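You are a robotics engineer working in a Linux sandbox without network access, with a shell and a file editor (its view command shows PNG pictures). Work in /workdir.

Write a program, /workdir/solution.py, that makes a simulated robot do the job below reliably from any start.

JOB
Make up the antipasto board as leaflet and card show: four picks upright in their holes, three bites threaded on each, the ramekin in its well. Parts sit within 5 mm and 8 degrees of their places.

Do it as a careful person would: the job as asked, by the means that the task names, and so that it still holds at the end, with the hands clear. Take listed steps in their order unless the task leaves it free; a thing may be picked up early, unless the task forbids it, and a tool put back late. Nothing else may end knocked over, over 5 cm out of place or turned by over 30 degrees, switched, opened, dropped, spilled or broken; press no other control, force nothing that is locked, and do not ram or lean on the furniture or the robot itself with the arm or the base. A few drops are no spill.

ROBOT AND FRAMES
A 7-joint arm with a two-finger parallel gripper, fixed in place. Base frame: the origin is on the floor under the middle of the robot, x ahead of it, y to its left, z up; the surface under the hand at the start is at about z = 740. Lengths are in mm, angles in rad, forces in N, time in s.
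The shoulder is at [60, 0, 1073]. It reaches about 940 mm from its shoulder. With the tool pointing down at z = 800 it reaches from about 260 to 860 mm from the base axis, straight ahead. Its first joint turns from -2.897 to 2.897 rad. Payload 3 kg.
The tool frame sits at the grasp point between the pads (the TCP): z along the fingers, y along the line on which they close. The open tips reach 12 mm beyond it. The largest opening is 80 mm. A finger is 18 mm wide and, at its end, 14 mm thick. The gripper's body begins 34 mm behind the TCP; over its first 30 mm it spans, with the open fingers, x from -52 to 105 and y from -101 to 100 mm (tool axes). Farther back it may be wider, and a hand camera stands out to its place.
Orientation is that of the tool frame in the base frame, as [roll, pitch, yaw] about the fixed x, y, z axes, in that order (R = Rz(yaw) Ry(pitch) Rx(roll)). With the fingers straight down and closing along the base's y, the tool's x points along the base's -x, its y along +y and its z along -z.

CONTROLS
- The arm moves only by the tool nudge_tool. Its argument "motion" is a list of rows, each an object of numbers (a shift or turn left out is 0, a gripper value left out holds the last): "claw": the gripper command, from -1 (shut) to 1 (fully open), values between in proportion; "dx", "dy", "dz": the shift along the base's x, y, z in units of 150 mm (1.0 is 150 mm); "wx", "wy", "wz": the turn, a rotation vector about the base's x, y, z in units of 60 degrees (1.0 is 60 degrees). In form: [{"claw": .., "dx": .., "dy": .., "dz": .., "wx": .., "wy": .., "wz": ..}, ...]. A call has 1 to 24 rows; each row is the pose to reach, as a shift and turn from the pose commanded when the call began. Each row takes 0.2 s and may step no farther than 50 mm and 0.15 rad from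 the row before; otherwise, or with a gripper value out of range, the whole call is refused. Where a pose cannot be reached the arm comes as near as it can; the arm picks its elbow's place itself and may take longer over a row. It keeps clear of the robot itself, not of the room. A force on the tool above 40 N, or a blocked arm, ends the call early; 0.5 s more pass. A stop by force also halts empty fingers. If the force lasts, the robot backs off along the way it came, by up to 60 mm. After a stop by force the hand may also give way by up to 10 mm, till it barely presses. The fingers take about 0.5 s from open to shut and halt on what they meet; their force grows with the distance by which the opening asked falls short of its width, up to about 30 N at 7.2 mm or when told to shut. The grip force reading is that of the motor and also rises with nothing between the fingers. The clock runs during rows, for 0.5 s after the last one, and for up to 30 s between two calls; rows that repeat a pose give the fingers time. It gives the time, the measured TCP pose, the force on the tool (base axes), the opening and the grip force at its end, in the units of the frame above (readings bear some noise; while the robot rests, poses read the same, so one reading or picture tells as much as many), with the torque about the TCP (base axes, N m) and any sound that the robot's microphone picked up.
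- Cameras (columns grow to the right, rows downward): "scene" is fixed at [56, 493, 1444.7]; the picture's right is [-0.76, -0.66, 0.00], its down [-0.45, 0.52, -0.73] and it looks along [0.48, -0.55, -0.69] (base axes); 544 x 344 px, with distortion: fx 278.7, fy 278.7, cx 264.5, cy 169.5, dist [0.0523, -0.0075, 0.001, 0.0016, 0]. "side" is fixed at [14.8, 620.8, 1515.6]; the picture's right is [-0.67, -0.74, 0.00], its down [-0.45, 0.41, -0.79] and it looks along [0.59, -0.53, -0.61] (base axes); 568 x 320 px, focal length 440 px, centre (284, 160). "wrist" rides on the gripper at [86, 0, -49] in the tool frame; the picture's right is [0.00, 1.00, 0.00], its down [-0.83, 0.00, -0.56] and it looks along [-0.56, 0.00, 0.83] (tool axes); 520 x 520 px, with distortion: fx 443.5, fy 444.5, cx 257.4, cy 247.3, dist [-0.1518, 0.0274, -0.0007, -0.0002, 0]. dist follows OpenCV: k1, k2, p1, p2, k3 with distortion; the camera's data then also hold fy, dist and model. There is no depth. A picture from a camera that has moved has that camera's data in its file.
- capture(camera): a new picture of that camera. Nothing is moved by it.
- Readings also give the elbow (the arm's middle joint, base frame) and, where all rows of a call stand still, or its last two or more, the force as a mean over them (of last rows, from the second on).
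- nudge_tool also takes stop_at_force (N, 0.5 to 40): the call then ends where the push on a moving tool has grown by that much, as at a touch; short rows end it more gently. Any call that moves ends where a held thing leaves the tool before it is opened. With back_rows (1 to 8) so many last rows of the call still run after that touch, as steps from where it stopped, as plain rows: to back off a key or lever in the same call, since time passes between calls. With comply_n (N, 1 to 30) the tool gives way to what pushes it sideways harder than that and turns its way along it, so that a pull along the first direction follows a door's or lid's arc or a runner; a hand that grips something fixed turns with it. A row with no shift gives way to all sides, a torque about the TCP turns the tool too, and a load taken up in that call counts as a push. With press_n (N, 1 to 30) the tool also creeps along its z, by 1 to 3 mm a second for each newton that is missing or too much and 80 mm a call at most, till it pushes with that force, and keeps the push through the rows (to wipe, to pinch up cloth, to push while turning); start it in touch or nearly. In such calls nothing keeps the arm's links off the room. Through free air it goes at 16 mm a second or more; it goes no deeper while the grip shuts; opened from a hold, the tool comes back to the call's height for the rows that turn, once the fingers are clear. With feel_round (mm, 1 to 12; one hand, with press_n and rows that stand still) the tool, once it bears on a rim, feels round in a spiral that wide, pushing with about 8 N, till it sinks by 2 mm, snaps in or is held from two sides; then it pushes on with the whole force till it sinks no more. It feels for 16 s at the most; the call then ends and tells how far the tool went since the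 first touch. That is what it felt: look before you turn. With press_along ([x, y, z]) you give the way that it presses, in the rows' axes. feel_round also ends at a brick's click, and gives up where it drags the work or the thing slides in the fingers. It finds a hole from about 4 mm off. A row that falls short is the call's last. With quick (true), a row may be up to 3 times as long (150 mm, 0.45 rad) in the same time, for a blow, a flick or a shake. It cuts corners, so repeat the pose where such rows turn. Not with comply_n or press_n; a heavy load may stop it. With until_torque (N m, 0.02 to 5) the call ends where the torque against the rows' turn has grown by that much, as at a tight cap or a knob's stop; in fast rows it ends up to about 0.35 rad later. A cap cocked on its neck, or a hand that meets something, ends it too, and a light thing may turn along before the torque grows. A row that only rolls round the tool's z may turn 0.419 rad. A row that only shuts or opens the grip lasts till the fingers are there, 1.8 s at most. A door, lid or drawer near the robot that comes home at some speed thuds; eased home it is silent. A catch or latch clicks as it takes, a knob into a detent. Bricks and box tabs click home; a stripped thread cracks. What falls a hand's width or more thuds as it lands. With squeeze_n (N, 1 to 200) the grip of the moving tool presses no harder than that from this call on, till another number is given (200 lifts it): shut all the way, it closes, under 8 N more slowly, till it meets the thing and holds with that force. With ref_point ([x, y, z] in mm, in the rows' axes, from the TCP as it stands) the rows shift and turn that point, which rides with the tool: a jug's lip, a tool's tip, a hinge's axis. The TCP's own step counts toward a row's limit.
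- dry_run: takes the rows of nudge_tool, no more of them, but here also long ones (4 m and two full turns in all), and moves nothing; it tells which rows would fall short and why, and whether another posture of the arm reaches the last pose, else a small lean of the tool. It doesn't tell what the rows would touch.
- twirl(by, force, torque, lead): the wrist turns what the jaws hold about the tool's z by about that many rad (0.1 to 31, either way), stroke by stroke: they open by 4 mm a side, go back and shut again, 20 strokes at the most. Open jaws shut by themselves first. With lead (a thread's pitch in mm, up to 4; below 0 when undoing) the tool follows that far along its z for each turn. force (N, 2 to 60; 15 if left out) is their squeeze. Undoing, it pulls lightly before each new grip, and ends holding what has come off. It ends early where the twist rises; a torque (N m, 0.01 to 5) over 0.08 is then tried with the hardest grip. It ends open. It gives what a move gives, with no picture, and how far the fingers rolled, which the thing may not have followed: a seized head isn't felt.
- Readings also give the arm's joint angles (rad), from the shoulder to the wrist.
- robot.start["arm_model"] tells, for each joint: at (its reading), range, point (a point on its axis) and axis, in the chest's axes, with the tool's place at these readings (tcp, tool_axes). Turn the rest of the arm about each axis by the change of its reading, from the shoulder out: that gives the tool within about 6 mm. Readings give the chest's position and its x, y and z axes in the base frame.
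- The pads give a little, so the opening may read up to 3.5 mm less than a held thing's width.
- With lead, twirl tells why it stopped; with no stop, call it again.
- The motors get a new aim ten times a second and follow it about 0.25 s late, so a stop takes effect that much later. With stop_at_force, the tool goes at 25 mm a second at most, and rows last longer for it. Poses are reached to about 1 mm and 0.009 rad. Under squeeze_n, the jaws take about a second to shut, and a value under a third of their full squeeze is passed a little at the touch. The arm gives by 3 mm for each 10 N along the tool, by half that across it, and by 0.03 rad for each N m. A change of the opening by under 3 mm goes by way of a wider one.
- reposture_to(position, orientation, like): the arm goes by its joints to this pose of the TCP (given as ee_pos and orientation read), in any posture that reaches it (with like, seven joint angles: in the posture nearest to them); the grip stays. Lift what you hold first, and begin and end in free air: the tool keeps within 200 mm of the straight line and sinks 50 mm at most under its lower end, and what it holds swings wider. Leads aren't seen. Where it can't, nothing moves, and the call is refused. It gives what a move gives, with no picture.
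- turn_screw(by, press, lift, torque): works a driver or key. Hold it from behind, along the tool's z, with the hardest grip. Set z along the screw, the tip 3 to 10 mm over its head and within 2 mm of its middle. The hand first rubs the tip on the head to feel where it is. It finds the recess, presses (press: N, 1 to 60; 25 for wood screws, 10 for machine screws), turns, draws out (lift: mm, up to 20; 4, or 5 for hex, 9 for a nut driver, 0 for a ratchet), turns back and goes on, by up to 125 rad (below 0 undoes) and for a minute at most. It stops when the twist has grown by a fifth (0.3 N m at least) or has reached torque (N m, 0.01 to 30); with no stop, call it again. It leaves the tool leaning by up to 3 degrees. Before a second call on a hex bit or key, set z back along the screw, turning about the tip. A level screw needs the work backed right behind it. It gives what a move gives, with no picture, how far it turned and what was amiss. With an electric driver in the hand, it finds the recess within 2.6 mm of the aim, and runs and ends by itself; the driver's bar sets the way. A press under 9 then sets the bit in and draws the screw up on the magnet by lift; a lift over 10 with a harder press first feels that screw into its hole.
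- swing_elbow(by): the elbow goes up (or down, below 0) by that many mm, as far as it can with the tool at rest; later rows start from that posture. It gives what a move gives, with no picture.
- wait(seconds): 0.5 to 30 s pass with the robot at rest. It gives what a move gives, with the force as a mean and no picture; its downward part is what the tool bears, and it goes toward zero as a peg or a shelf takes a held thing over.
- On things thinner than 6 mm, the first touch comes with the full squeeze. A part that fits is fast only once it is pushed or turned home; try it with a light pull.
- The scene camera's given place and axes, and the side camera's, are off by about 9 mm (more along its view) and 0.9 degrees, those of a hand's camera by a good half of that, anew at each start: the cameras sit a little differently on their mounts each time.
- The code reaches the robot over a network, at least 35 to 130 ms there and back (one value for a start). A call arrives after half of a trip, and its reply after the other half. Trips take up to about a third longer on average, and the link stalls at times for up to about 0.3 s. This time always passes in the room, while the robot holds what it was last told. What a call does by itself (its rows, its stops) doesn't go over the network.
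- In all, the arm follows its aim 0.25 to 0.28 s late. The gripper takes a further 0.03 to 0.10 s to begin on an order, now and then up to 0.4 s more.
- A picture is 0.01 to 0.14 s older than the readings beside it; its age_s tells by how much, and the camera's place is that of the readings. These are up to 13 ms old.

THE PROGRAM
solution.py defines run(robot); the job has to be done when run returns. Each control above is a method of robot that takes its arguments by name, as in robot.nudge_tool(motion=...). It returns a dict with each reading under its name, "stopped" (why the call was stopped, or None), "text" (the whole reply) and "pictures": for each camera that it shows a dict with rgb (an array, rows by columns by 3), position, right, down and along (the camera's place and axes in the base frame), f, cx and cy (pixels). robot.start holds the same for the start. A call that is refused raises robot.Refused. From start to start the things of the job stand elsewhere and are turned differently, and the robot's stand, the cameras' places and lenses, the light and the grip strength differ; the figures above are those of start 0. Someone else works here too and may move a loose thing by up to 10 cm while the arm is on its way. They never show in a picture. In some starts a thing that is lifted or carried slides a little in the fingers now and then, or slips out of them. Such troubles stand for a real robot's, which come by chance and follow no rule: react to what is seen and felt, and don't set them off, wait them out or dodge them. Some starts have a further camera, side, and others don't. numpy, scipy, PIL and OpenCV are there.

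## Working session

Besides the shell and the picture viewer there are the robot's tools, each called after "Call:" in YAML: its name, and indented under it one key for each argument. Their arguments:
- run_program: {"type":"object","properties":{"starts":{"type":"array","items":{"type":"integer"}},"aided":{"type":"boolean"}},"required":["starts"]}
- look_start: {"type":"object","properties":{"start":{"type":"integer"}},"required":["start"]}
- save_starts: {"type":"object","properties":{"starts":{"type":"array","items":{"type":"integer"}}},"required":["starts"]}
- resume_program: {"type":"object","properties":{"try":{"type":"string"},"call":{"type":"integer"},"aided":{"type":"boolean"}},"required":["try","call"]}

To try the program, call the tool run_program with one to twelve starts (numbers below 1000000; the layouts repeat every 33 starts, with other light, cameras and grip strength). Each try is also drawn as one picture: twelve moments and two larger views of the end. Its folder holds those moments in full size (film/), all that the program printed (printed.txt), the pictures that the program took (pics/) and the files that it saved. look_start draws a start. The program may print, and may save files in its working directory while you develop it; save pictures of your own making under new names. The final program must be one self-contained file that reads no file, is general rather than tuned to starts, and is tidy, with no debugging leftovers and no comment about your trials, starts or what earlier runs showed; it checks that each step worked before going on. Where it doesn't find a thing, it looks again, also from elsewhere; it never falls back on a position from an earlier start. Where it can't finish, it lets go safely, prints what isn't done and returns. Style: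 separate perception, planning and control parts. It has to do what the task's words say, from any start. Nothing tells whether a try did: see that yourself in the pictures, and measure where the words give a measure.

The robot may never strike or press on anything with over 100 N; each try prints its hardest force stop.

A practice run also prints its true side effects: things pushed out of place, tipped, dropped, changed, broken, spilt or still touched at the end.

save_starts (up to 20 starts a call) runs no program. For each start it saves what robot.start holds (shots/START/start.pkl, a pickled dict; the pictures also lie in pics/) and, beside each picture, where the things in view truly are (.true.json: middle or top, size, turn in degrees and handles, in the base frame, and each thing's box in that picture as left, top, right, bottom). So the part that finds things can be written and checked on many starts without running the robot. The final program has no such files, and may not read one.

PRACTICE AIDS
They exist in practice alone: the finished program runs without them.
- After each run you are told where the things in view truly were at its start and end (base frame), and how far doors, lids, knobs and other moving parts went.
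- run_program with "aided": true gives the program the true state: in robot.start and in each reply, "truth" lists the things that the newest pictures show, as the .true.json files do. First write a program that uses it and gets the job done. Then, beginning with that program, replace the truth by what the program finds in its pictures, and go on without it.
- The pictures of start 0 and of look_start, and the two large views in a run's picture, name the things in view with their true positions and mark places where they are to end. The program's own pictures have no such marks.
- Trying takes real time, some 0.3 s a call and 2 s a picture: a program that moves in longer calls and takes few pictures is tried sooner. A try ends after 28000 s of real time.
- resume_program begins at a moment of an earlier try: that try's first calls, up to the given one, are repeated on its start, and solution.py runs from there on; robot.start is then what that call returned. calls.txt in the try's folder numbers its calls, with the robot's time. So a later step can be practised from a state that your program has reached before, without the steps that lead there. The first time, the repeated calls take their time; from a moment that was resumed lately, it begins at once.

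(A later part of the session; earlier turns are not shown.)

```bash
cd /workdir; python3 - <<'E'
import pickle, cv2, numpy as np, json, os
names={}
for i in range(40):
    al={}
    for c in ('scene','side','wrist'):
        for t in json.load(open(f'shots/{i}/pics/000_{c}.true.json'))['things']:
            al[(t['name'],tuple(t['centre']))]=t
    for t in al.values():
        names.setdefault((t['name'],tuple(t['size'])),0); names[(t['name'],tuple(t['size']))]+=1
        if t['tilt']!=0 or set(t)-{'name','centre','size','yaw','tilt','foot_top_z','box'}: print(i,t)
print(names)
E
```

```text
4 {'name': 'salami chunk', 'centre': [516.0, -222.0, 753.0], 'size': [32.0, 30.0, 16.0], 'yaw': 160.0, 'tilt': 25, 'foot_top_z': [738.0, 769.0], 'box': [248, 178, 289, 220]}
6 {'name': 'green olive', 'centre': [663.0, 531.0, 750.0], 'size': [20.0, 19.0, 25.0], 'yaw': 121.0, 'tilt': 90, 'foot_top_z': [740.0, 759.0]}
7 {'name': 'green olive', 'centre': [508.0, -182.0, 750.0], 'size': [20.0, 19.0, 25.0], 'yaw': 100.0, 'tilt': 90, 'foot_top_z': [736.0, 763.0], 'box': [137, 137, 168, 176]}
7 {'name': 'cherry tomato', 'centre': [760.0, -272.0, 752.0], 'size': [26.0, 25.0, 24.0], 'yaw': -44.0, 'tilt': 180, 'foot_top_z': [740.0, 764.0], 'box': [89, 368, 116, 395]}
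9 {'name': 'green olive', 'centre': [587.0, 512.0, 750.0], 'size': [20.0, 19.0, 25.0], 'yaw': 41.0, 'tilt': 90, 'foot_top_z': [740.0, 759.0], 'box': [539, 167, 547, 187]}
12 {'name': 'salami chunk', 'centre': [483.0, -637.0, 754.0], 'size': [32.0, 30.0, 16.0], 'yaw': -86.0, 'tilt': 30, 'foot_top_z': [737.0, 772.0], 'box': [-18, 354, 15, 381]}
14 {'name': 'green olive', 'centre': [508.0, -221.0, 750.0], 'size': [20.0, 19.0, 25.0], 'yaw': -88.0, 'tilt': 90, 'foot_top_z': [737.0, 762.0], 'box': [253, 228, 275, 258]}
16 {'name': 'green olive', 'centre': [511.0, -47.0, 750.0], 'size': [20.0, 19.0, 25.0], 'yaw': -88.0, 'tilt': 90, 'foot_top_z': [736.0, 763.0], 'box': [422, 183, 445, 214]}
20 {'name': 'cheese cube', 'centre': [702.0, 402.0, 755.0], 'size': [20.0, 20.0, 20.0], 'yaw': 169.0, 'tilt': 29, 'foot_top_z': [740.0, 770.0], 'box': [218, 368, 240, 393]}
21 {'name': 'salami chunk', 'centre': [557.0, -288.0, 754.0], 'size': [32.0, 30.0, 16.0], 'yaw': -67.0, 'tilt': 27, 'foot_top_z': [737.0, 770.0], 'box': [57, 224, 91, 259]}
22 {'name': 'salami chunk', 'centre': [728.0, -148.0, 754.0], 'size': [32.0, 30.0, 16.0], 'yaw': -52.0, 'tilt': 27, 'foot_top_z': [737.0, 771.0], 'box': [276, 308, 303, 330]}
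26 {'name': 'salami chunk', 'centre': [515.0, -269.0, 753.0], 'size': [32.0, 30.0, 16.0], 'yaw': 47.0, 'tilt': 22, 'foot_top_z': [737.0, 769.0], 'box': [-30, 83, -9, 125]}
28 {'name': 'cheese cube', 'centre': [508.0, -121.0, 750.0], 'size': [20.0, 20.0, 20.0], 'yaw': -180.0, 'tilt': 90, 'foot_top_z': [740.0, 760.0]}
29 {'name': 'cherry tomato', 'centre': [488.0, -215.0, 752.0], 'size': [26.0, 25.0, 24.0], 'yaw': -91.0, 'tilt': 180, 'foot_top_z': [740.0, 764.0]}
30 {'name': 'green olive', 'centre': [508.0, 43.0, 750.0], 'size': [20.0, 19.0, 25.0], 'yaw': -89.0, 'tilt': 90, 'foot_top_z': [736.0, 763.0], 'box': [100, 143, 129, 179]}
37 {'name': 'salami chunk', 'centre': [516.0, -222.0, 753.0], 'size': [32.0, 30.0, 16.0], 'yaw': 160.0, 'tilt': 25, 'foot_top_z': [738.0, 769.0]}
39 {'name': 'green olive', 'centre': [663.0, 531.0, 750.0], 'size': [20.0, 19.0, 25.0], 'yaw': 121.0, 'tilt': 90, 'foot_top_z': [740.0, 759.0], 'box': [532, 312, 547, 338]}
{('antipasto board', (320.0, 119.0, 32.0)): 40, ('cocktail pick', (10.0, 10.0, 125.0)): 155, ('olive ramekin', (52.0, 52.0, 34.0)): 40, ('mozzarella ball', (28.0, 27.0, 25.0)): 80, ('cherry tomato', (26.0, 25.0, 24.0)): 80, ('green olive', (20.0, 19.0, 25.0)): 122, ('salami chunk', (32.0, 30.0, 16.0)): 80, ('cheese cube', (20.0, 20.0, 20.0)): 42, ('prep board', (235.0, 190.0, 10.0)): 1}
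```

View /workdir/v/side_0.png

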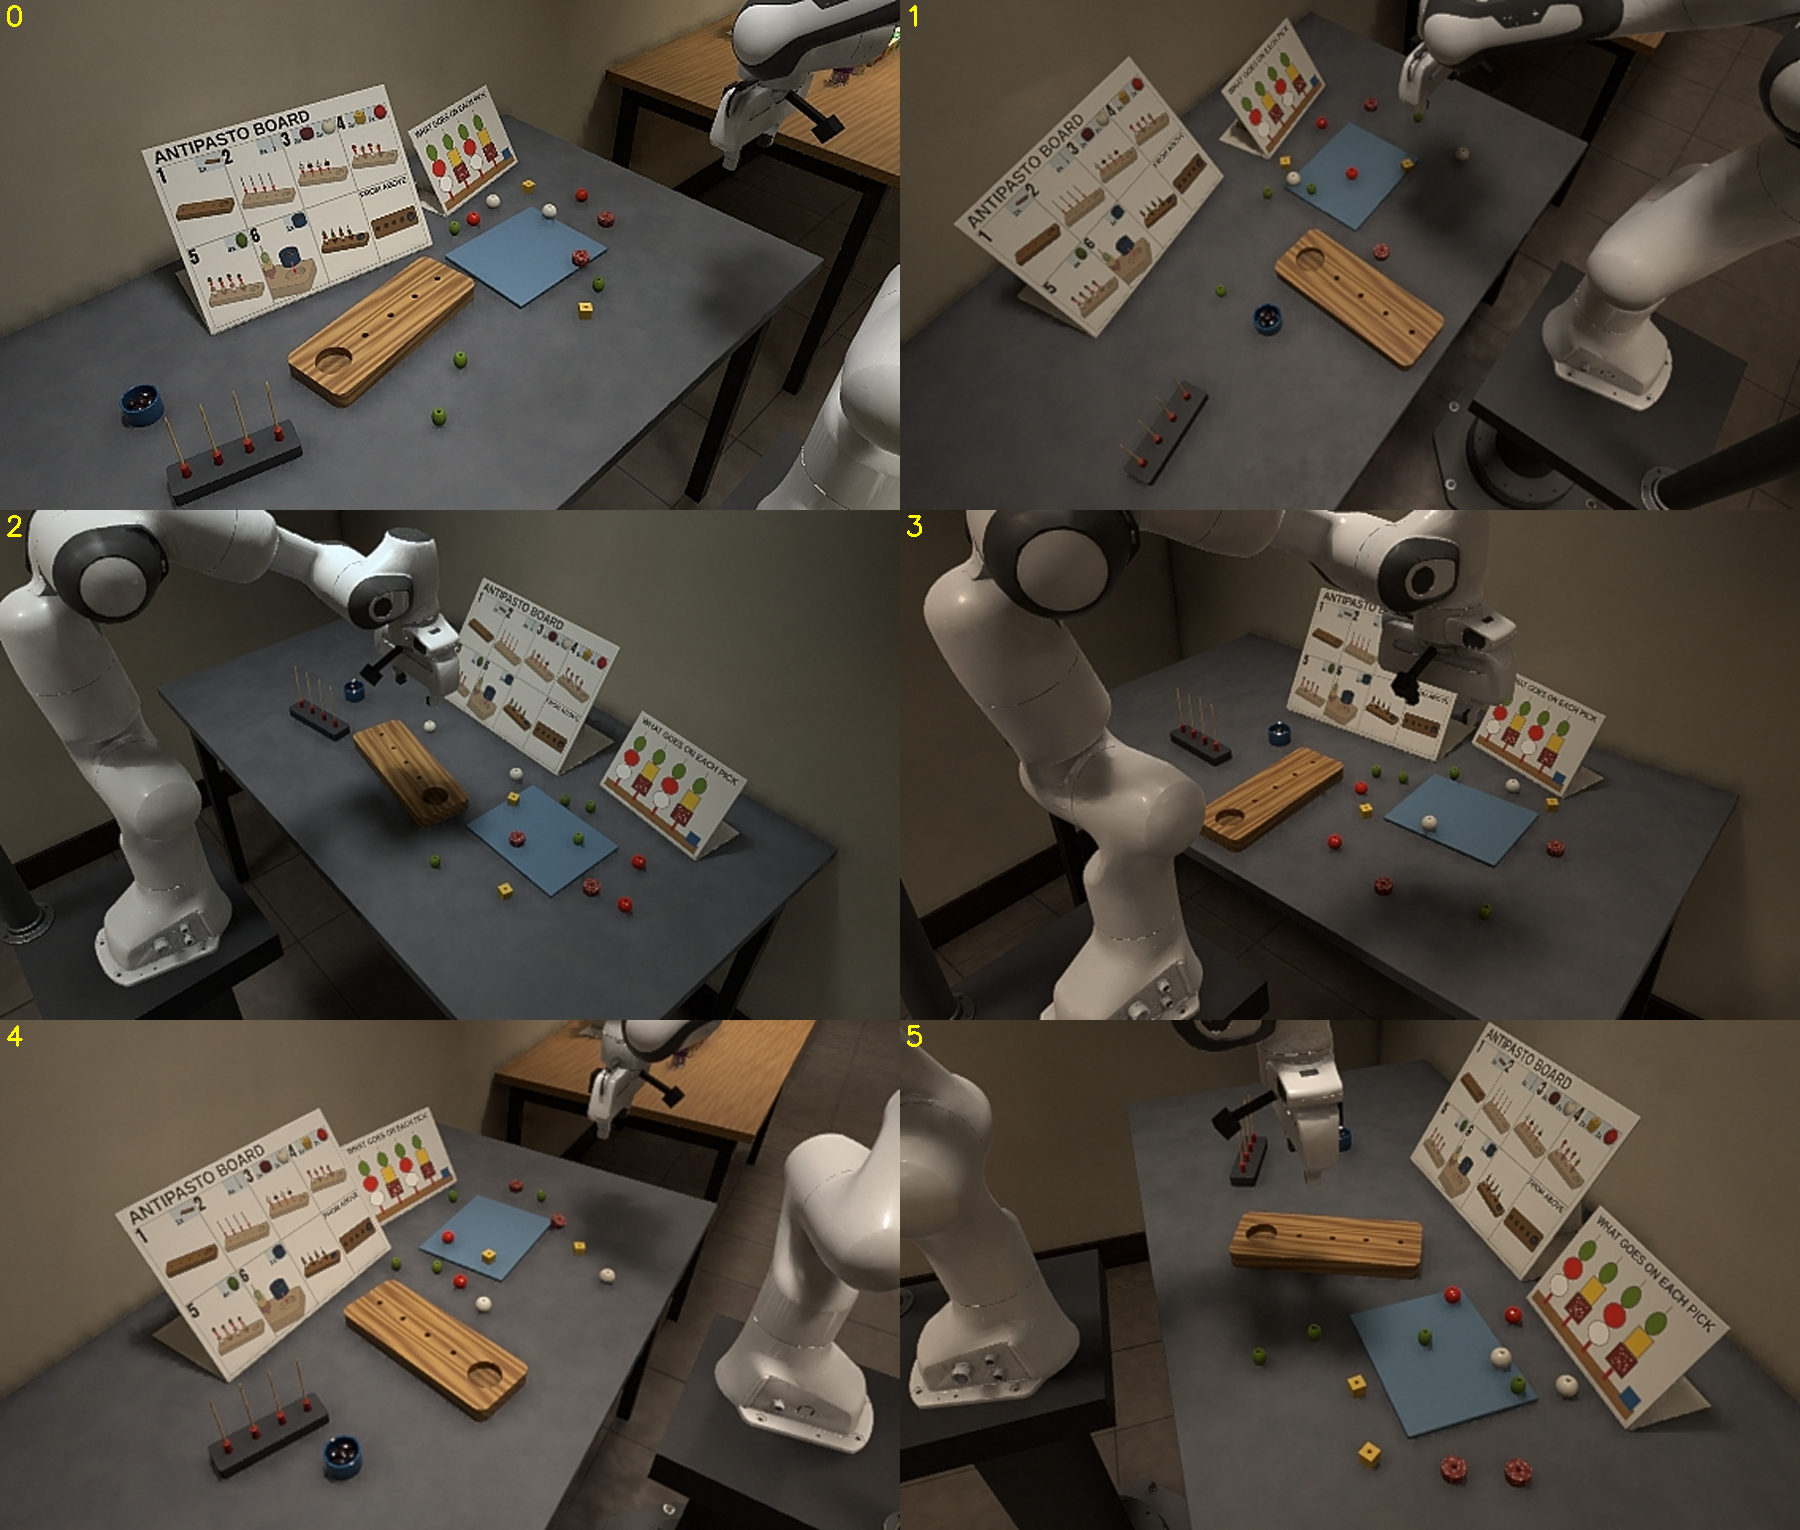

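View /workdir/v/side_1.png

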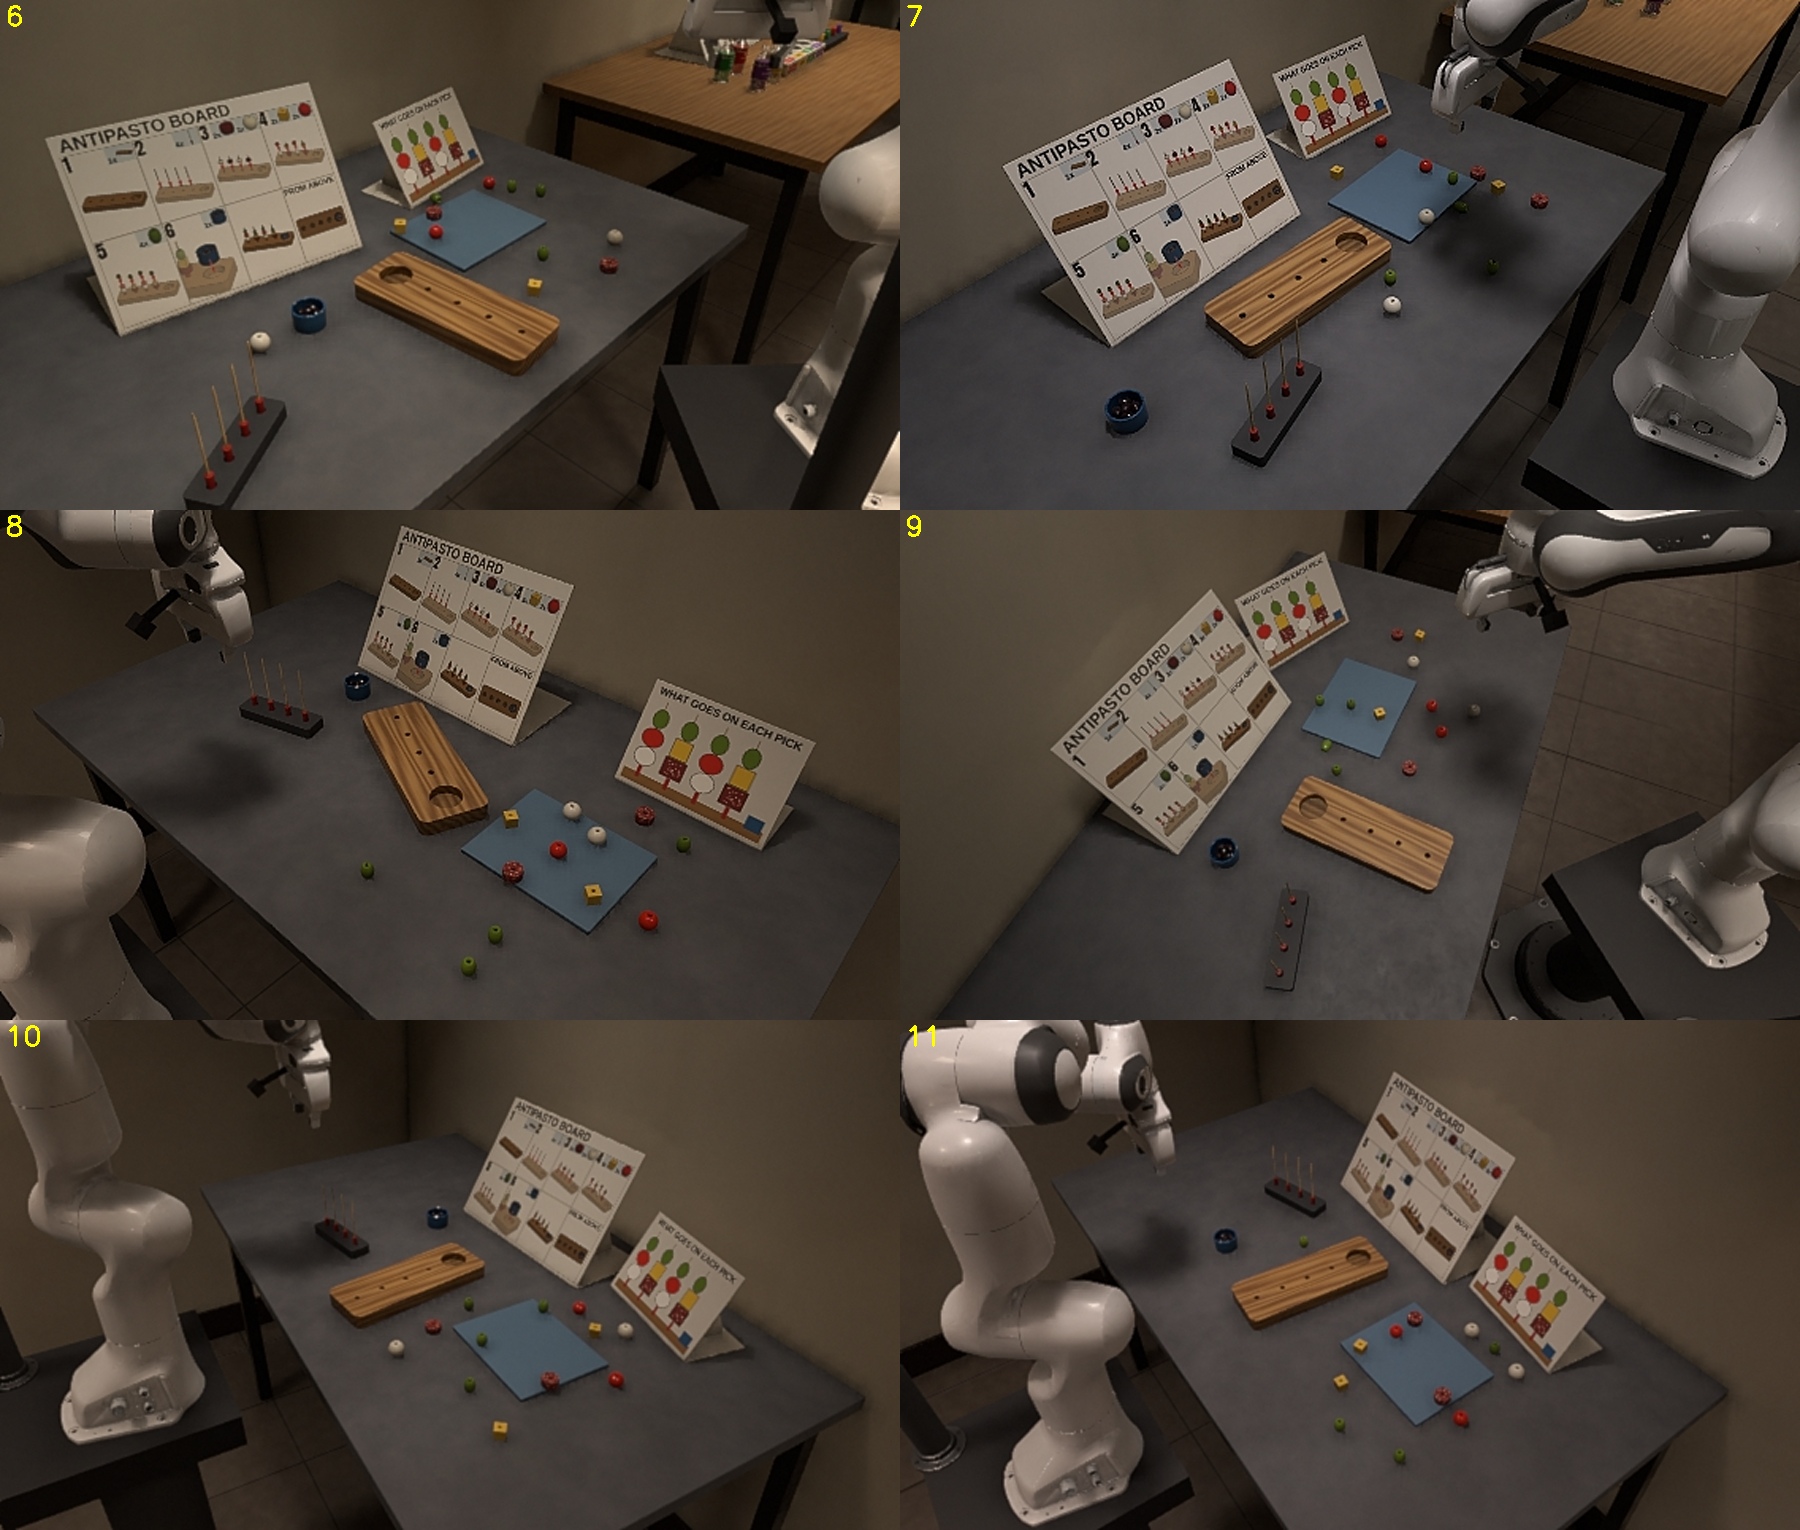

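```bash
cd /workdir; cat > lib0.py <<'E'
import numpy as np, time, pickle, cv2
from scipy.spatial.transform import Rotation as Rot
def RR(psi,th=0.0):
    h=np.array([np.cos(psi),np.sin(psi),0]); ez=np.array([0,0,1.])
    x=np.cos(th)*h+np.sin(th)*ez; z=np.sin(th)*h-np.cos(th)*ez
    return np.column_stack([x,np.cross(z,x),z])
class A:
    def __init__(s,robot):
        s.r=robot; s.last=robot.start; s.claw=1.0; s.log=[]; s.truth=robot.start.get('truth')
    @property
    def p(s): return np.array(s.last['ee_pos'],float)
    @property
    def R(s): return Rot.from_euler('xyz',s.last['orientation']).as_matrix()
    def note(s,r,tag=''):
        s.last=r
        print(tag,'t',r['time_s'],r['ee_pos'],r['orientation'],'F',r['wrist_force'],r['ft_torque'],'op',r['opening'],r['gripper_force'],r['stopped'],list(r.get('pictures',{})), r['joint angles'])
        return r
    def go(s,p,R=None,step=40,ang=0.14,tag='go',**kw):
        p=np.array(p,float); R=s.R if R is None else R
        d=p-s.p; w=Rot.from_matrix(R@s.R.T).as_rotvec()
        n=int(max(1,np.ceil(np.linalg.norm(d)/step),np.ceil(np.linalg.norm(w)/ang)))
        while n>0:
            m=min(n,24); rows=[]
            for i in range(1,m+1):
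                a=d*i/n/150; b=w*i/n/np.radians(60)
                rows.append(dict(claw=s.claw,dx=a[0],dy=a[1],dz=a[2],wx=b[0],wy=b[1],wz=b[2]))
            r=s.note(s.r.nudge_tool(motion=rows,**kw),tag)
            d=d*(n-m)/n; w=w*(n-m)/n; n-=m
            if r['stopped']: break
        return r
    def grip(s,w,n=3,**kw):
        s.claw=float(np.clip(w/40-1,-1,1))
        return s.note(s.r.nudge_tool(motion=[dict(claw=s.claw)]*n,**kw),'grip')
    def cap(s,cam='wrist',tag=''):
        r=s.r.capture(camera=cam)
        if 'truth' in r: s.truth=r['truth']
        s.log.append(dict(tag=tag,cam=cam,pic=r['pictures'][cam],p=s.p,R=s.R,truth=r.get('truth'),r={k:v for k,v in r.items() if k!='pictures'}))
        return r
    def save(s): pickle.dump(s.log,open('log.pkl','wb'))
E
cat > exp1.py <<'E'
def run(robot):
    a=A(robot)
    print(robot.start.keys()); print(robot.start.get('truth'))
    print([m for m in dir(robot) if not m.startswith('_')])
    r=a.go([600,-200,900],RR(np.pi)); print(r['text']); print(r.keys())
    r=a.cap(); print(r['text']); print(r.keys())
    a.go([586,-206,790],RR(np.pi)); a.cap()
    a.go([721,-376,790],RR(np.pi)); a.cap()
    a.go([523,-177,790],RR(np.pi)); a.cap()
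    a.go([600,100,900],RR(np.pi)); a.cap()
    a.go([680,120,810],RR(np.pi)); a.cap()
    a.go([650,250,810],RR(np.pi)); a.cap()
    a.go([650,150,950],RR(np.pi,-0.5)); a.cap()
    a.go([540,300,950],RR(np.pi,-0.5)); 
    a.go([560,440,890],RR(np.pi,-0.5)); a.cap()
    a.go([607,397,900],RR(np.pi,0)); a.cap()
    print(robot.dry_run(motion=[dict(dx=(791-607)/150,dy=(507-397)/150,dz=-140/150)]))
    a.cap('side')
    a.grip(0); a.cap()
    a.save()
E
cat lib0.py exp1.py > solution.py
```

```text
(no output)
```

Call:
run_program:
  starts: [0]
  aided: true

```text
start 0: the program ran to its end; ended at 23 s after 25 calls; force stops 0; side effects: none; picture: runs/004_start0/film.png
truly, at the start (base frame, mm): antipasto board middle [686.0, 152.0, 756.0], turned 99.0 degrees; cocktail pick middle [638.0, 513.0, 812.0], turned -105.0 degrees; cocktail pick middle [628.0, 474.0, 812.0], turned -105.0 degrees; cocktail pick middle [617.0, 435.0, 812.0], turned -105.0 degrees; cocktail pick middle [607.0, 397.0, 812.0], turned -105.0 degrees; olive ramekin middle [791.0, 507.0, 757.0], turned 7.0 degrees; mozzarella ball middle [717.0, -271.0, 762.0], turned -9.0 degrees; cherry tomato middle [721.0, -376.0, 752.0], turned -49.0 degrees; green olive middle [523.0, -177.0, 752.0], turned -41.0 degrees; salami chunk middle [586.0, -206.0, 758.0], turned -76.0 degrees; cheese cube middle [498.0, -110.0, 750.0], turned -133.0 degrees; green olive middle [497.0, 212.0, 752.0], turned -100.0 degrees; mozzarella ball middle [826.0, -227.0, 752.0], turned -163.0 degrees; cherry tomato middle [810.0, -157.0, 752.0], turned 47.0 degrees; green olive middle [555.0, 117.0, 752.0], turned -175.0 degrees; salami chunk middle [637.0, -348.0, 748.0], turned 129.0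 degrees
truly, at the end (base frame, mm): antipasto board middle [686.0, 152.0, 756.0], turned 99.0 degrees; cocktail pick middle [638.0, 513.0, 812.0], turned -105.0 degrees; cocktail pick middle [628.0, 474.0, 812.0], turned -105.0 degrees; cocktail pick middle [617.0, 435.0, 812.0], turned -105.0 degrees; cocktail pick middle [607.0, 397.0, 812.0], turned -105.0 degrees; olive ramekin middle [791.0, 507.0, 757.0], turned 7.0 degrees; mozzarella ball middle [717.0, -271.0, 762.0], turned -9.0 degrees; cherry tomato middle [721.0, -376.0, 752.0], turned -49.0 degrees; green olive middle [523.0, -177.0, 752.0], turned -41.0 degrees; salami chunk middle [586.0, -206.0, 758.0], turned -76.0 degrees; cheese cube middle [498.0, -110.0, 750.0], turned -133.0 degrees; green olive middle [497.0, 212.0, 752.0], turned -100.0 degrees; cherry tomato middle [810.0, -157.0, 752.0], turned 47.0 degrees; green olive middle [555.0, 117.0, 752.0], turned -175.0 degrees; salami chunk middle [637.0, -348.0, 748.0], turned 129.0 degrees; cheese cube middle [818.0, -323.0, 750.0], turned -1.0 degrees
ere)', 'truth': [{'name': 'antipasto board', 'centre': [686.0, 152.0, 756.0], 'size': [320.0, 119.0, 32.0], 'yaw': 99.0, 'tilt': 0, 'foot_top_z': [740.0, 772.0]}, {'name': 'cocktail pick', 'centre': [638.0, 513.0, 812.0], 'size': [10.0, 10.0, 125.0], 'yaw': -105.0, 'tilt': 0, 'foot_top_z': [750.0, 875.0]}, {'name': 'cocktail pick', 'centre': [628.0, 474.0, 812.0], 'size': [10.0, 10.0, 125.0], 'yaw': -105.0, 'tilt': 0, 'foot_top_z': [750.0, 875.0]}, {'name': 'cocktail pick', 'centre': [617.0, 435.0, 812.0], 'size': [10.0, 10.0, 125.0], 'yaw': -105.0, 'tilt': 0, 'foot_top_z': [750.0, 875.0]}, {'name': 'cocktail pick', 'centre': [607.0, 397.0, 812.0], 'size': [10.0, 10.0, 125.0], 'yaw': -105.0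, 'tilt': 0, 'foot_top_z': [750.0, 875.0]}, {'name': 'olive ramekin', 'centre': [791.0, 507.0, 757.0], 'size': [52.0, 52.0, 34.0], 'yaw': 7.0, 'tilt': 0, 'foot_top_z': [740.0, 774.0]}, {'name': 'mozzarella ball', 'centre': [717.0, -271.0, 762.0], 'size': [28.0, 27.0, 25.0], 'yaw': -9.0, 'tilt': 0, 'foot_top_z': [750.0, 775.0]}, {'name': 'cherry tomato', 'centre': [721.0, -376.0, 752.0], 'size': [26.0, 25.0, 24.0], 'yaw': -49.0, 'tilt': 0, 'foot_top_z': [740.0, 764.0]}, {'name': 'green olive', 'centre': [523.0, -177.0, 752.0], 'size': [20.0, 19.0, 25.0], 'yaw': -41.0, 'tilt': 0, 'foot_top_z': [740.0, 765.0]}, {'name': 'salami chunk', 'centre': [586.0, -206.0, 758.0], 'size': [32.0, 30.0, 16.0], 'yaw': -76.0, 'tilt': 0, 'foot_top_z': [750.0, 766.0]}, {'name': 'cheese cube', 'centre': [498.0, -110.0, 750.0], 'size': [20.0, 20.0, 20.0], 'yaw': -133.0, 'tilt': 0, 'foot_top_z': [740.0, 760.0]}, {'name': 'green olive', 'centre': [497.0, 212.0, 752.0], 'size': [20.0, 19.0, 25.0], 'yaw': -100.0, 'tilt': 0, 'foot_top_z': [740.0, 765.0]}, {'name': 'mozzarella ball', 'centre': [826.0, -227.0, 752.0], 'size': [28.0, 27.0, 25.0], 'yaw': -163.0, 'tilt': 0, 'foot_top_z': [740.0, 765.0]}, {'name': 'cherry tomato', 'centre': [810.0, -157.0, 752.0], 'size': [26.0, 25.0, 24.0], 'yaw': 47.0, 'tilt': 0, 'foot_top_z': [740.0, 764.0]}, {'name': 'green olive', 'centre': [555.0, 117.0, 752.0], 'size': [20.0, 19.0, 25.0], 'yaw': -175.0, 'tilt': 0, 'foot_top_z': [740.0, 765.0]}, {'name': 'salami chunk', 'centre': [637.0, -348.0, 748.0], 'size': [32.0, 30.0, 16.0], 'yaw': 129.0, 'tilt': 0, 'foot_top_z': [740.0, 756.0]}], 'pictures': {}}
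grip t 22.8 [605.7, 397.3, 902.3] [3.135, 0.0, -3.14] F [0.1, 0.3, -0.3] [-0.03, -0.02, -0.01] op 0.0 23.2 None [] [1.107, 0.653, -0.56, 1.689, 0.428, 0.918, 0.374]
```

```bash
cd /workdir; ls runs/004_start0 runs/004_start0/pics; cut -c1-330 runs/004_start0/printed.txt; cat runs/004_start0/calls.txt | cut -c1-150 | head -8
cat > mont.py <<'E'
import sys,pickle,cv2,numpy as np
def montage(ims,out,cols=3,size=None,labels=None):
    h=max(i.shape[0] for i in ims); w=max(i.shape[1] for i in ims)
    o=[]
    for k,i in enumerate(ims):
        c=np.zeros((h,w,3),np.uint8); c[:i.shape[0],:i.shape[1]]=i
        if size: c=cv2.resize(c,(size,int(size*h/w)),interpolation=cv2.INTER_AREA if size<w else cv2.INTER_CUBIC)
        cv2.putText(c,str(labels[k] if labels else k),(4,20),0,0.6,(0,255,255),2); o.append(c)
    while len(o)%cols: o.append(np.zeros_like(o[0]))
    cv2.imwrite(out,np.vstack([np.hstack(o[r:r+cols]) for r in range(0,len(o),cols)]))
if __name__=='__main__':
    L=pickle.load(open(sys.argv[1]+'/log.pkl','rb'))
    idx=eval(sys.argv[2]) if len(sys.argv)>2 and sys.argv[2]!='all' else range(len(L))
    montage([L[i]['pic']['rgb'][:,:,::-1] for i in idx],'v/m.png',int(sys.argv[3]) if len(sys.argv)>3 else 4,int(sys.argv[4]) if len(sys.argv)>4 else None,[f"{i} {L[i]['tag']}" for i in idx])
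E
python3 mont.py runs/004_start0 all 4 480
```

```text
runs/004_start0:
calls.txt
film
film.png
log.pkl
pics
printed.txt
solution.py

runs/004_start0/pics:
000_scene.json
000_scene.png
000_side.json
000_side.png
000_wrist.json
000_wrist.png
002_wrist.json
002_wrist.png
004_wrist.json
004_wrist.png
007_wrist.json
007_wrist.png
009_wrist.json
009_wrist.png
011_wrist.json
011_wrist.png
014_wrist.json
014_wrist.png
016_wrist.json
016_wrist.png
018_wrist.json
018_wrist.png
022_wrist.json
022_wrist.png
024_wrist.json
024_wrist.png
026_side.json
026_side.png
029_wrist.json
029_wrist.png
dict_keys(['stopped', 'text', 'time_s', 'ee_pos', 'orientation', 'wrist_force', 'ft_torque', 'opening', 'gripper_force', 'joint angles', 'elbow', 'chest position', 'chest axes', 'truth', 'pictures', 'arm_model'])
[{'name': 'antipasto board', 'centre': [686.0, 152.0, 756.0], 'size': [320.0, 119.0, 32.0], 'yaw': 99.0, 'tilt': 0, 'foot_top_z': [740.0, 772.0]}, {'name': 'cocktail pick', 'centre': [638.0, 513.0, 812.0], 'size': [10.0, 10.0, 125.0], 'yaw': -105.0, 'tilt': 0, 'foot_top_z': [750.0, 875.0]}, {'name': 'cocktail pick', 'centre': [6
['Refused', 'start']
go t 2.2 [598.9, -197.5, 900.7] [3.142, -0.002, -3.141] F [0.2, -0.7, 0.4] [0.01, 0.01, -0.02] op 80.1 0.0 None [] [0.304, 0.398, -0.668, 2.117, 0.363, 0.742, -0.599]
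time_s: 2.2
ee_pos: [598.9, -197.5, 900.7]
orientation: [3.142, -0.002, -3.141]
wrist_force: [0.2, -0.7, 0.4]
ft_torque: [0.01, 0.01, -0.02]
opening: 80.1
gripper_force: 0.0
joint angles: [0.304, 0.398, -0.668, 2.117, 0.363, 0.742, -0.599]
elbow: [250.1, 4.6, 1338.5]
joints allow a turn about the tool's z of: [2.967, -3.316]
chest position: [0.1, -0.1, 1073.0]
chest axes: [[1.0, 0.0001, 0.0], [-0.0001, 1.0, 0.0], [0.0, 0.0, 1.0]]
dict_keys(['stopped', 'text', 'time_s', 'ee_pos', 'orientation', 'wrist_force', 'ft_torque', 'opening', 'gripper_force', 'joint angles', 'elbow', "joints allow a turn about the tool's z of", 'chest position', 'chest axes', 'truth', 'pictures'])
taken
dict_keys(['stopped', 'text', 'taken', 'truth', 'pictures'])
go t 3.6 [588.1, -208.5, 791.3] [3.142, 0.0, -3.141] F [0.1, 0.6, 1.5] [0.03, 0.01, 0.03] op 80.1 0.0 None [] [0.175, 0.621, -0.52, 2.105, 0.581, 0.557, -0.77]
go t 5.6 [719.9, -376.3, 787.1] [3.14, -0.003, -3.14] F [0.4, -0.4, 0.5] [-0.01, 0.02, 0.01] op 80.1 0.0 None [] [-0.223, 1.119, -0.466, 1.141, 0.503, 0.995, -0.733]
go t 8.0 [523.7, -179.0, 795.5] [-3.138, 0.01, 3.138] F [0.6, 0.5, -0.7] [-0.04, 0.01, 0.01] op 80.1 0.1 None [] [0.243, 0.471, -0.532, 2.365, 0.599, 0.417, -0.792]
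go t 10.4 [598.9, 102.0, 897.5] [3.138, -0.004, 3.14] F [0.2, 0.5, 1.1] [0.0, 0.03, -0.01] op 80.1 0.1 None [] [0.799, 0.316, -0.611, 2.217, 0.293, 0.688, -0.016]
go t 12.0 [682.2, 120.9, 808.8] [-3.14, -0.005, 3.142] F [-0.6, 0.6, 0.7] [0.06, 0.02, 0.01] op 80.1 0.1 None [] [0.642, 0.709, -0.473, 1.855, 0.48, 0.698, -0.11]
go t 13.7 [646.2, 249.4, 807.3] [3.139, 0.005, -3.138] F [-0.7, 0.6, -0.4] [-0.03, -0.04, 0.01] op 80.1 0.1 None [] [0.834, 0.71, -0.454, 1.85, 0.468, 0.681, 0.105]
go t 15.6 [652.0, 149.3, 951.1] [3.139, 0.497, -3.142] F [0.7, -0.4, -0.2] [0.03, 0.01, 0.01] op 80.1 0.1 None [] [1.025, 0.311, -0.733, 2.306, 0.274, 0.136, 0.101]
go t 17.4 [542.8, 302.2, 950.6] [-3.138, 0.506, 3.139] F [1.2, -0.4, -0.3] [0.01, -0.02, 0.0] op 80.1 0.0 None [] [1.834, 0.393, -1.204, 2.414, 0.171, 0.192, 0.571]
go t 18.9 [557.4, 437.6, 887.8] [-3.136, 0.496, 3.142] F [-0.2, 0.1, 0.7] [0.0, 0.03, 0.02] op 80.1 0.0 None [] [1.569, 0.698, -0.819, 2.03, 0.295, 0.3, 0.688]
go t 20.4 [604.6, 397.7, 902.6] [3.131, 0.002, -3.138] F [-0.6, 0.0, -2.0] [-0.01, 0.02, -0.02] op 80.1 0.0 None [] [1.11, 0.649, -0.56, 1.696, 0.429, 0.911, 0.37]
{'stopped': None, 'text': 'would fall short: row 1 (row 1: the arm is stretched; short by 100.0 mm and 0.0 rad; no clear posture reaches the last pose from here)', 'would fall short': 'row 1 (row 1: the arm is stretched; short by 100.0 mm and 0.0 rad; no clear posture reaches the last pose from here)', 'truth': [{'name': 'antipa
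grip t 22.8 [605.7, 397.3, 902.3] [3.135, 0.0, -3.14] F [0.1, 0.3, -0.3] [-0.03, -0.02, -0.01] op 0.0 23.2 None [] [1.107, 0.653, -0.56, 1.689, 0.428, 0.918, 0.374]
1 2.2 s nudge_tool
2 2.3 s capture
3 3.6 s nudge_tool
4 3.7 s capture
5 5.6 s nudge_tool
6 5.7 s capture
7 8.0 s nudge_tool
8 8.1 s capture
```

View /workdir/v/m.png

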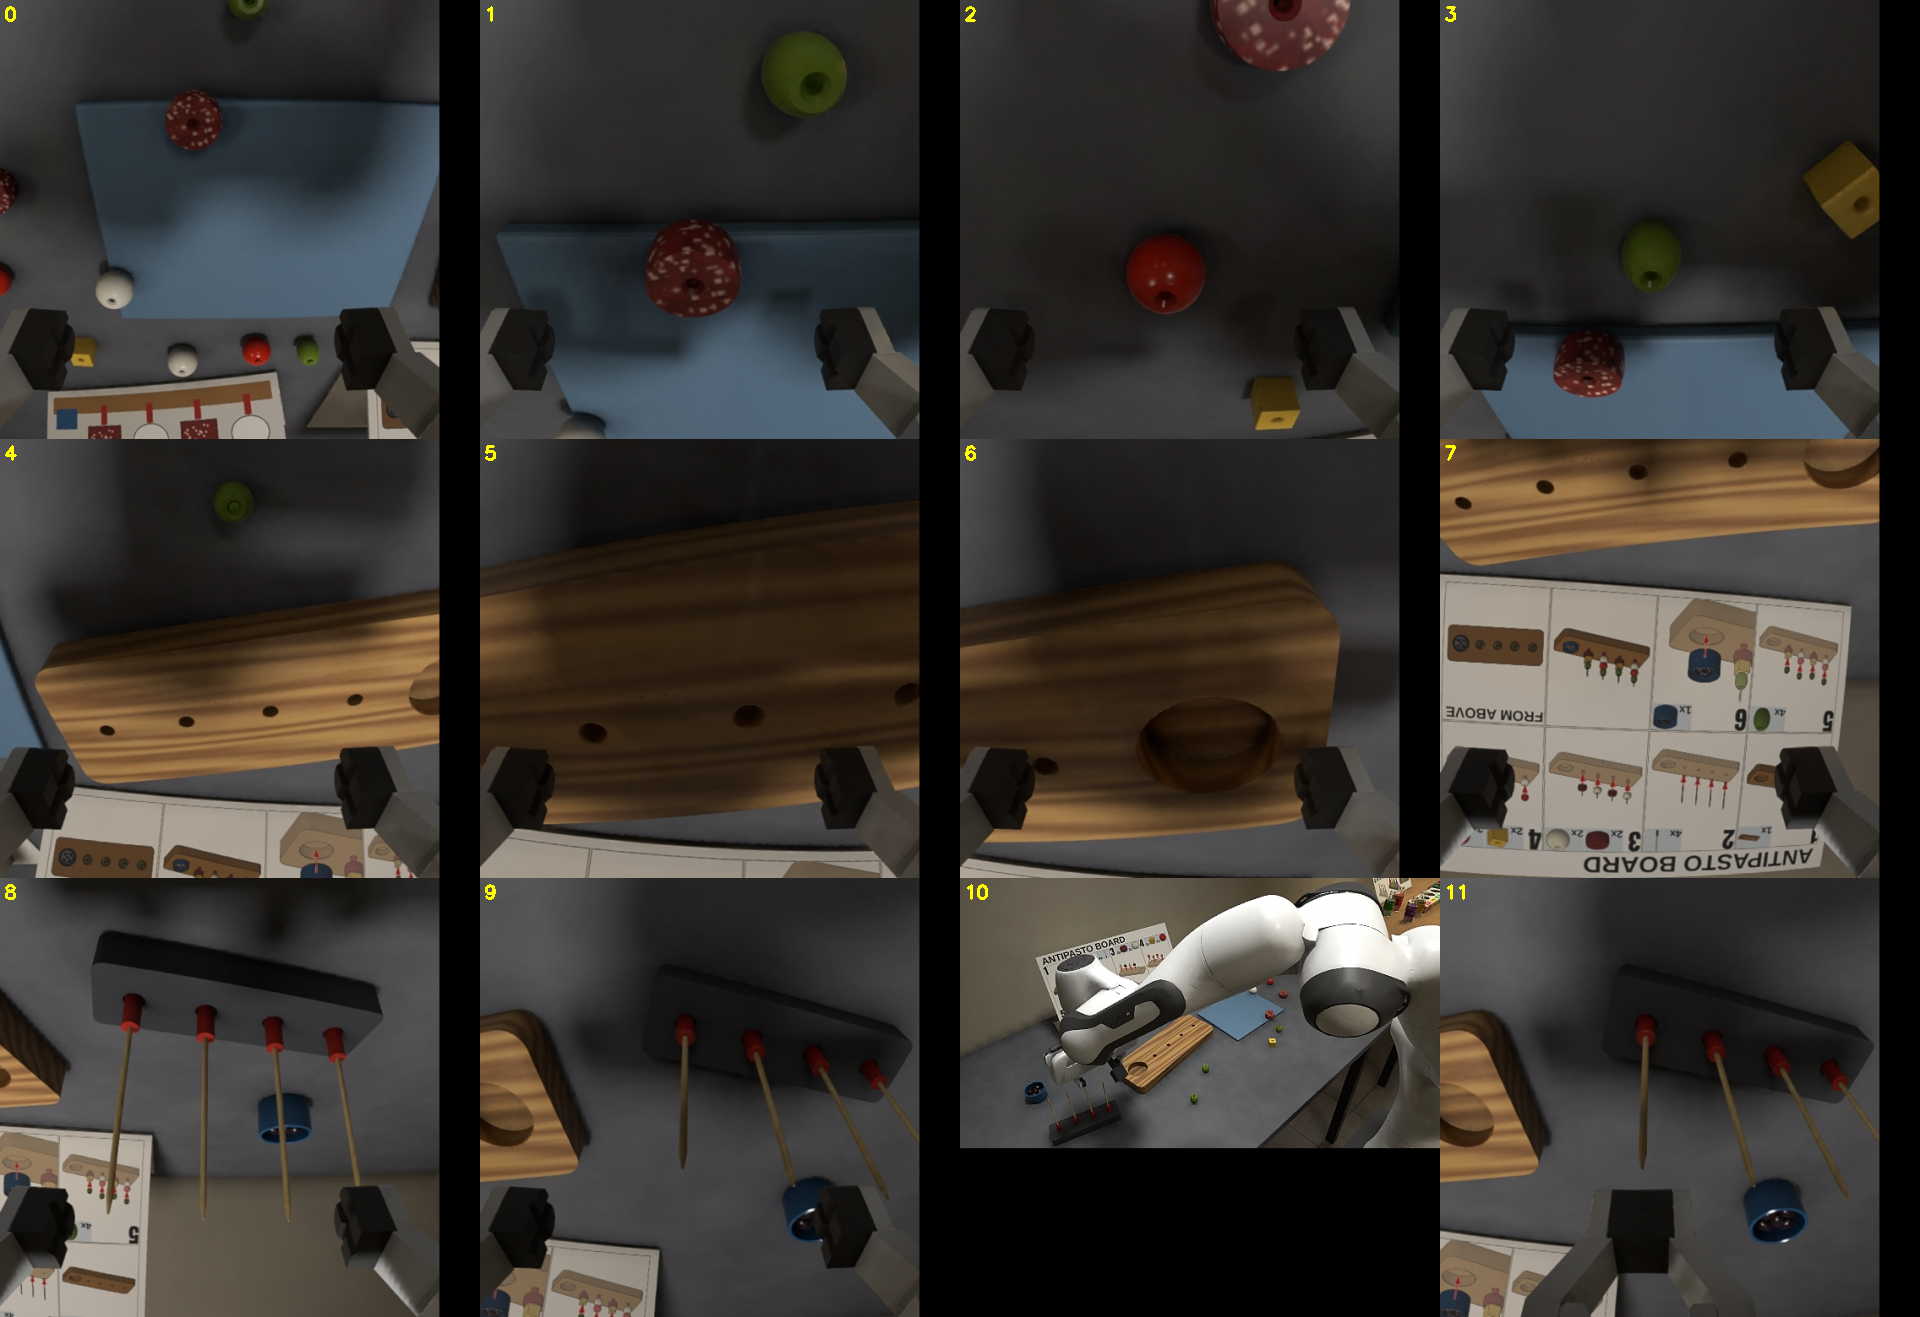

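```bash
cd /workdir; python3 - <<'E'
import pickle,cv2,numpy as np
from mont import montage
L=pickle.load(open('runs/004_start0/log.pkl','rb'))
def crop(i,x0,y0,x1,y1,s,g=1.0,rot=False):
    im=L[i]['pic']['rgb'][y0:y1,x0:x1,::-1]
    im=np.clip(im*g,0,255).astype(np.uint8)
    im=cv2.resize(im,None,fx=s,fy=s,interpolation=cv2.INTER_CUBIC)
    return im[::-1,::-1] if rot else im
a=crop(7,0,160,500,520,2.4,1.3,True)
b=np.vstack([crop(1,320,25,450,155,3.32,2.0),crop(2,180,260,310,390,3.32,2.0)])
b=cv2.resize(b,(b.shape[1],a.shape[0]))
cv2.imwrite('v/m.png',np.hstack([a,b]))
for i in range(len(L)): print(i,L[i]['p'],{k:v for k,v in L[i]['pic'].items() if k in('position','right','down','along','age_s')})
E
```

```text
0 [ 598.9 -197.5  900.7] {'position': array([ 512.1, -197.4,  950.2]), 'right': array([ 1.1e-03,  1.0e+00, -4.0e-04]), 'down': array([ 8.276e-01, -7.000e-04,  5.614e-01]), 'along': array([ 0.5614, -0.001 , -0.8276]), 'age_s': 0.097}
1 [ 588.1 -208.5  791.3] {'position': array([ 501.2, -208. ,  840.4]), 'right': array([ 1.5e-03,  1.0e+00, -7.0e-04]), 'down': array([ 0.8269, -0.0009,  0.5623]), 'along': array([ 0.5623, -0.0014, -0.8269]), 'age_s': 0.112}
2 [ 719.9 -376.3  787.1] {'position': array([ 633.3, -377. ,  836.4]), 'right': array([ 1.8e-03,  1.0e+00, -2.0e-04]), 'down': array([ 0.8282, -0.0013,  0.5604]), 'along': array([ 0.5604, -0.0012, -0.8282]), 'age_s': 0.092}
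3 [ 523.7 -179.   795.5] {'position': array([ 437. , -178.4,  843.9]), 'right': array([ 0.0038,  1.    , -0.0044]), 'down': array([ 8.224e-01, -6.000e-04,  5.689e-01]), 'along': array([ 0.5689, -0.0058, -0.8224]), 'age_s': 0.095}
4 [598.9 102.  897.5] {'position': array([512.2, 103.3, 947.1]), 'right': array([0.0015, 1.    , 0.0049]), 'down': array([ 0.8291, -0.004 ,  0.5591]), 'along': array([ 0.5591,  0.0032, -0.8291]), 'age_s': 0.099}
5 [682.2 120.9 808.8] {'position': array([595.7, 121.2, 858.4]), 'right': array([ 0.0011,  1.    , -0.0021]), 'down': array([8.286e-01, 4.000e-04, 5.599e-01]), 'along': array([ 0.5599, -0.0024, -0.8286]), 'age_s': 0.101}
6 [646.2 249.4 807.3] {'position': array([559.2, 249.3, 856.1]), 'right': array([-1.1e-03,  1.0e+00,  8.0e-04]), 'down': array([8.241e-01, 4.000e-04, 5.665e-01]), 'along': array([ 0.5665,  0.0013, -0.8241]), 'age_s': 0.117}
7 [652.  149.3 951.1] {'position': array([552.5, 149.8, 953.6]), 'right': array([-2.e-04,  1.e+00,  6.e-04]), 'down': array([ 4.592e-01, -5.000e-04,  8.883e-01]), 'along': array([ 8.883e-01,  5.000e-04, -4.592e-01]), 'age_s': 0.09}
8 [557.4 437.6 887.8] {'position': array([457.4, 438.1, 890.6]), 'right': array([ 8.0e-04,  1.0e+00, -4.3e-03]), 'down': array([0.4607, 0.0035, 0.8875]), 'along': array([ 0.8876, -0.0028, -0.4607]), 'age_s': 0.105}
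9 [604.6 397.7 902.6] {'position': array([518.6, 396.5, 951.9]), 'right': array([-0.0011,  0.9999,  0.0105]), 'down': array([ 0.825 , -0.005 ,  0.5652]), 'along': array([ 0.5652,  0.0092, -0.8249]), 'age_s': 0.11}
10 [604.6 397.7 902.6] {'position': array([  14.8,  620.8, 1515.6]), 'right': array([-0.6718, -0.7408,  0.    ]), 'down': array([-0.4517,  0.4096, -0.7925]), 'along': array([ 0.5871, -0.5324, -0.6098]), 'age_s': 0.109}
11 [605.7 397.3 902.3] {'position': array([519.2, 397.3, 951.8]), 'right': array([-2.0e-04,  1.0e+00,  6.5e-03]), 'down': array([ 0.8272, -0.0034,  0.5619]), 'along': array([ 0.5619,  0.0055, -0.8272]), 'age_s': 0.107}
```

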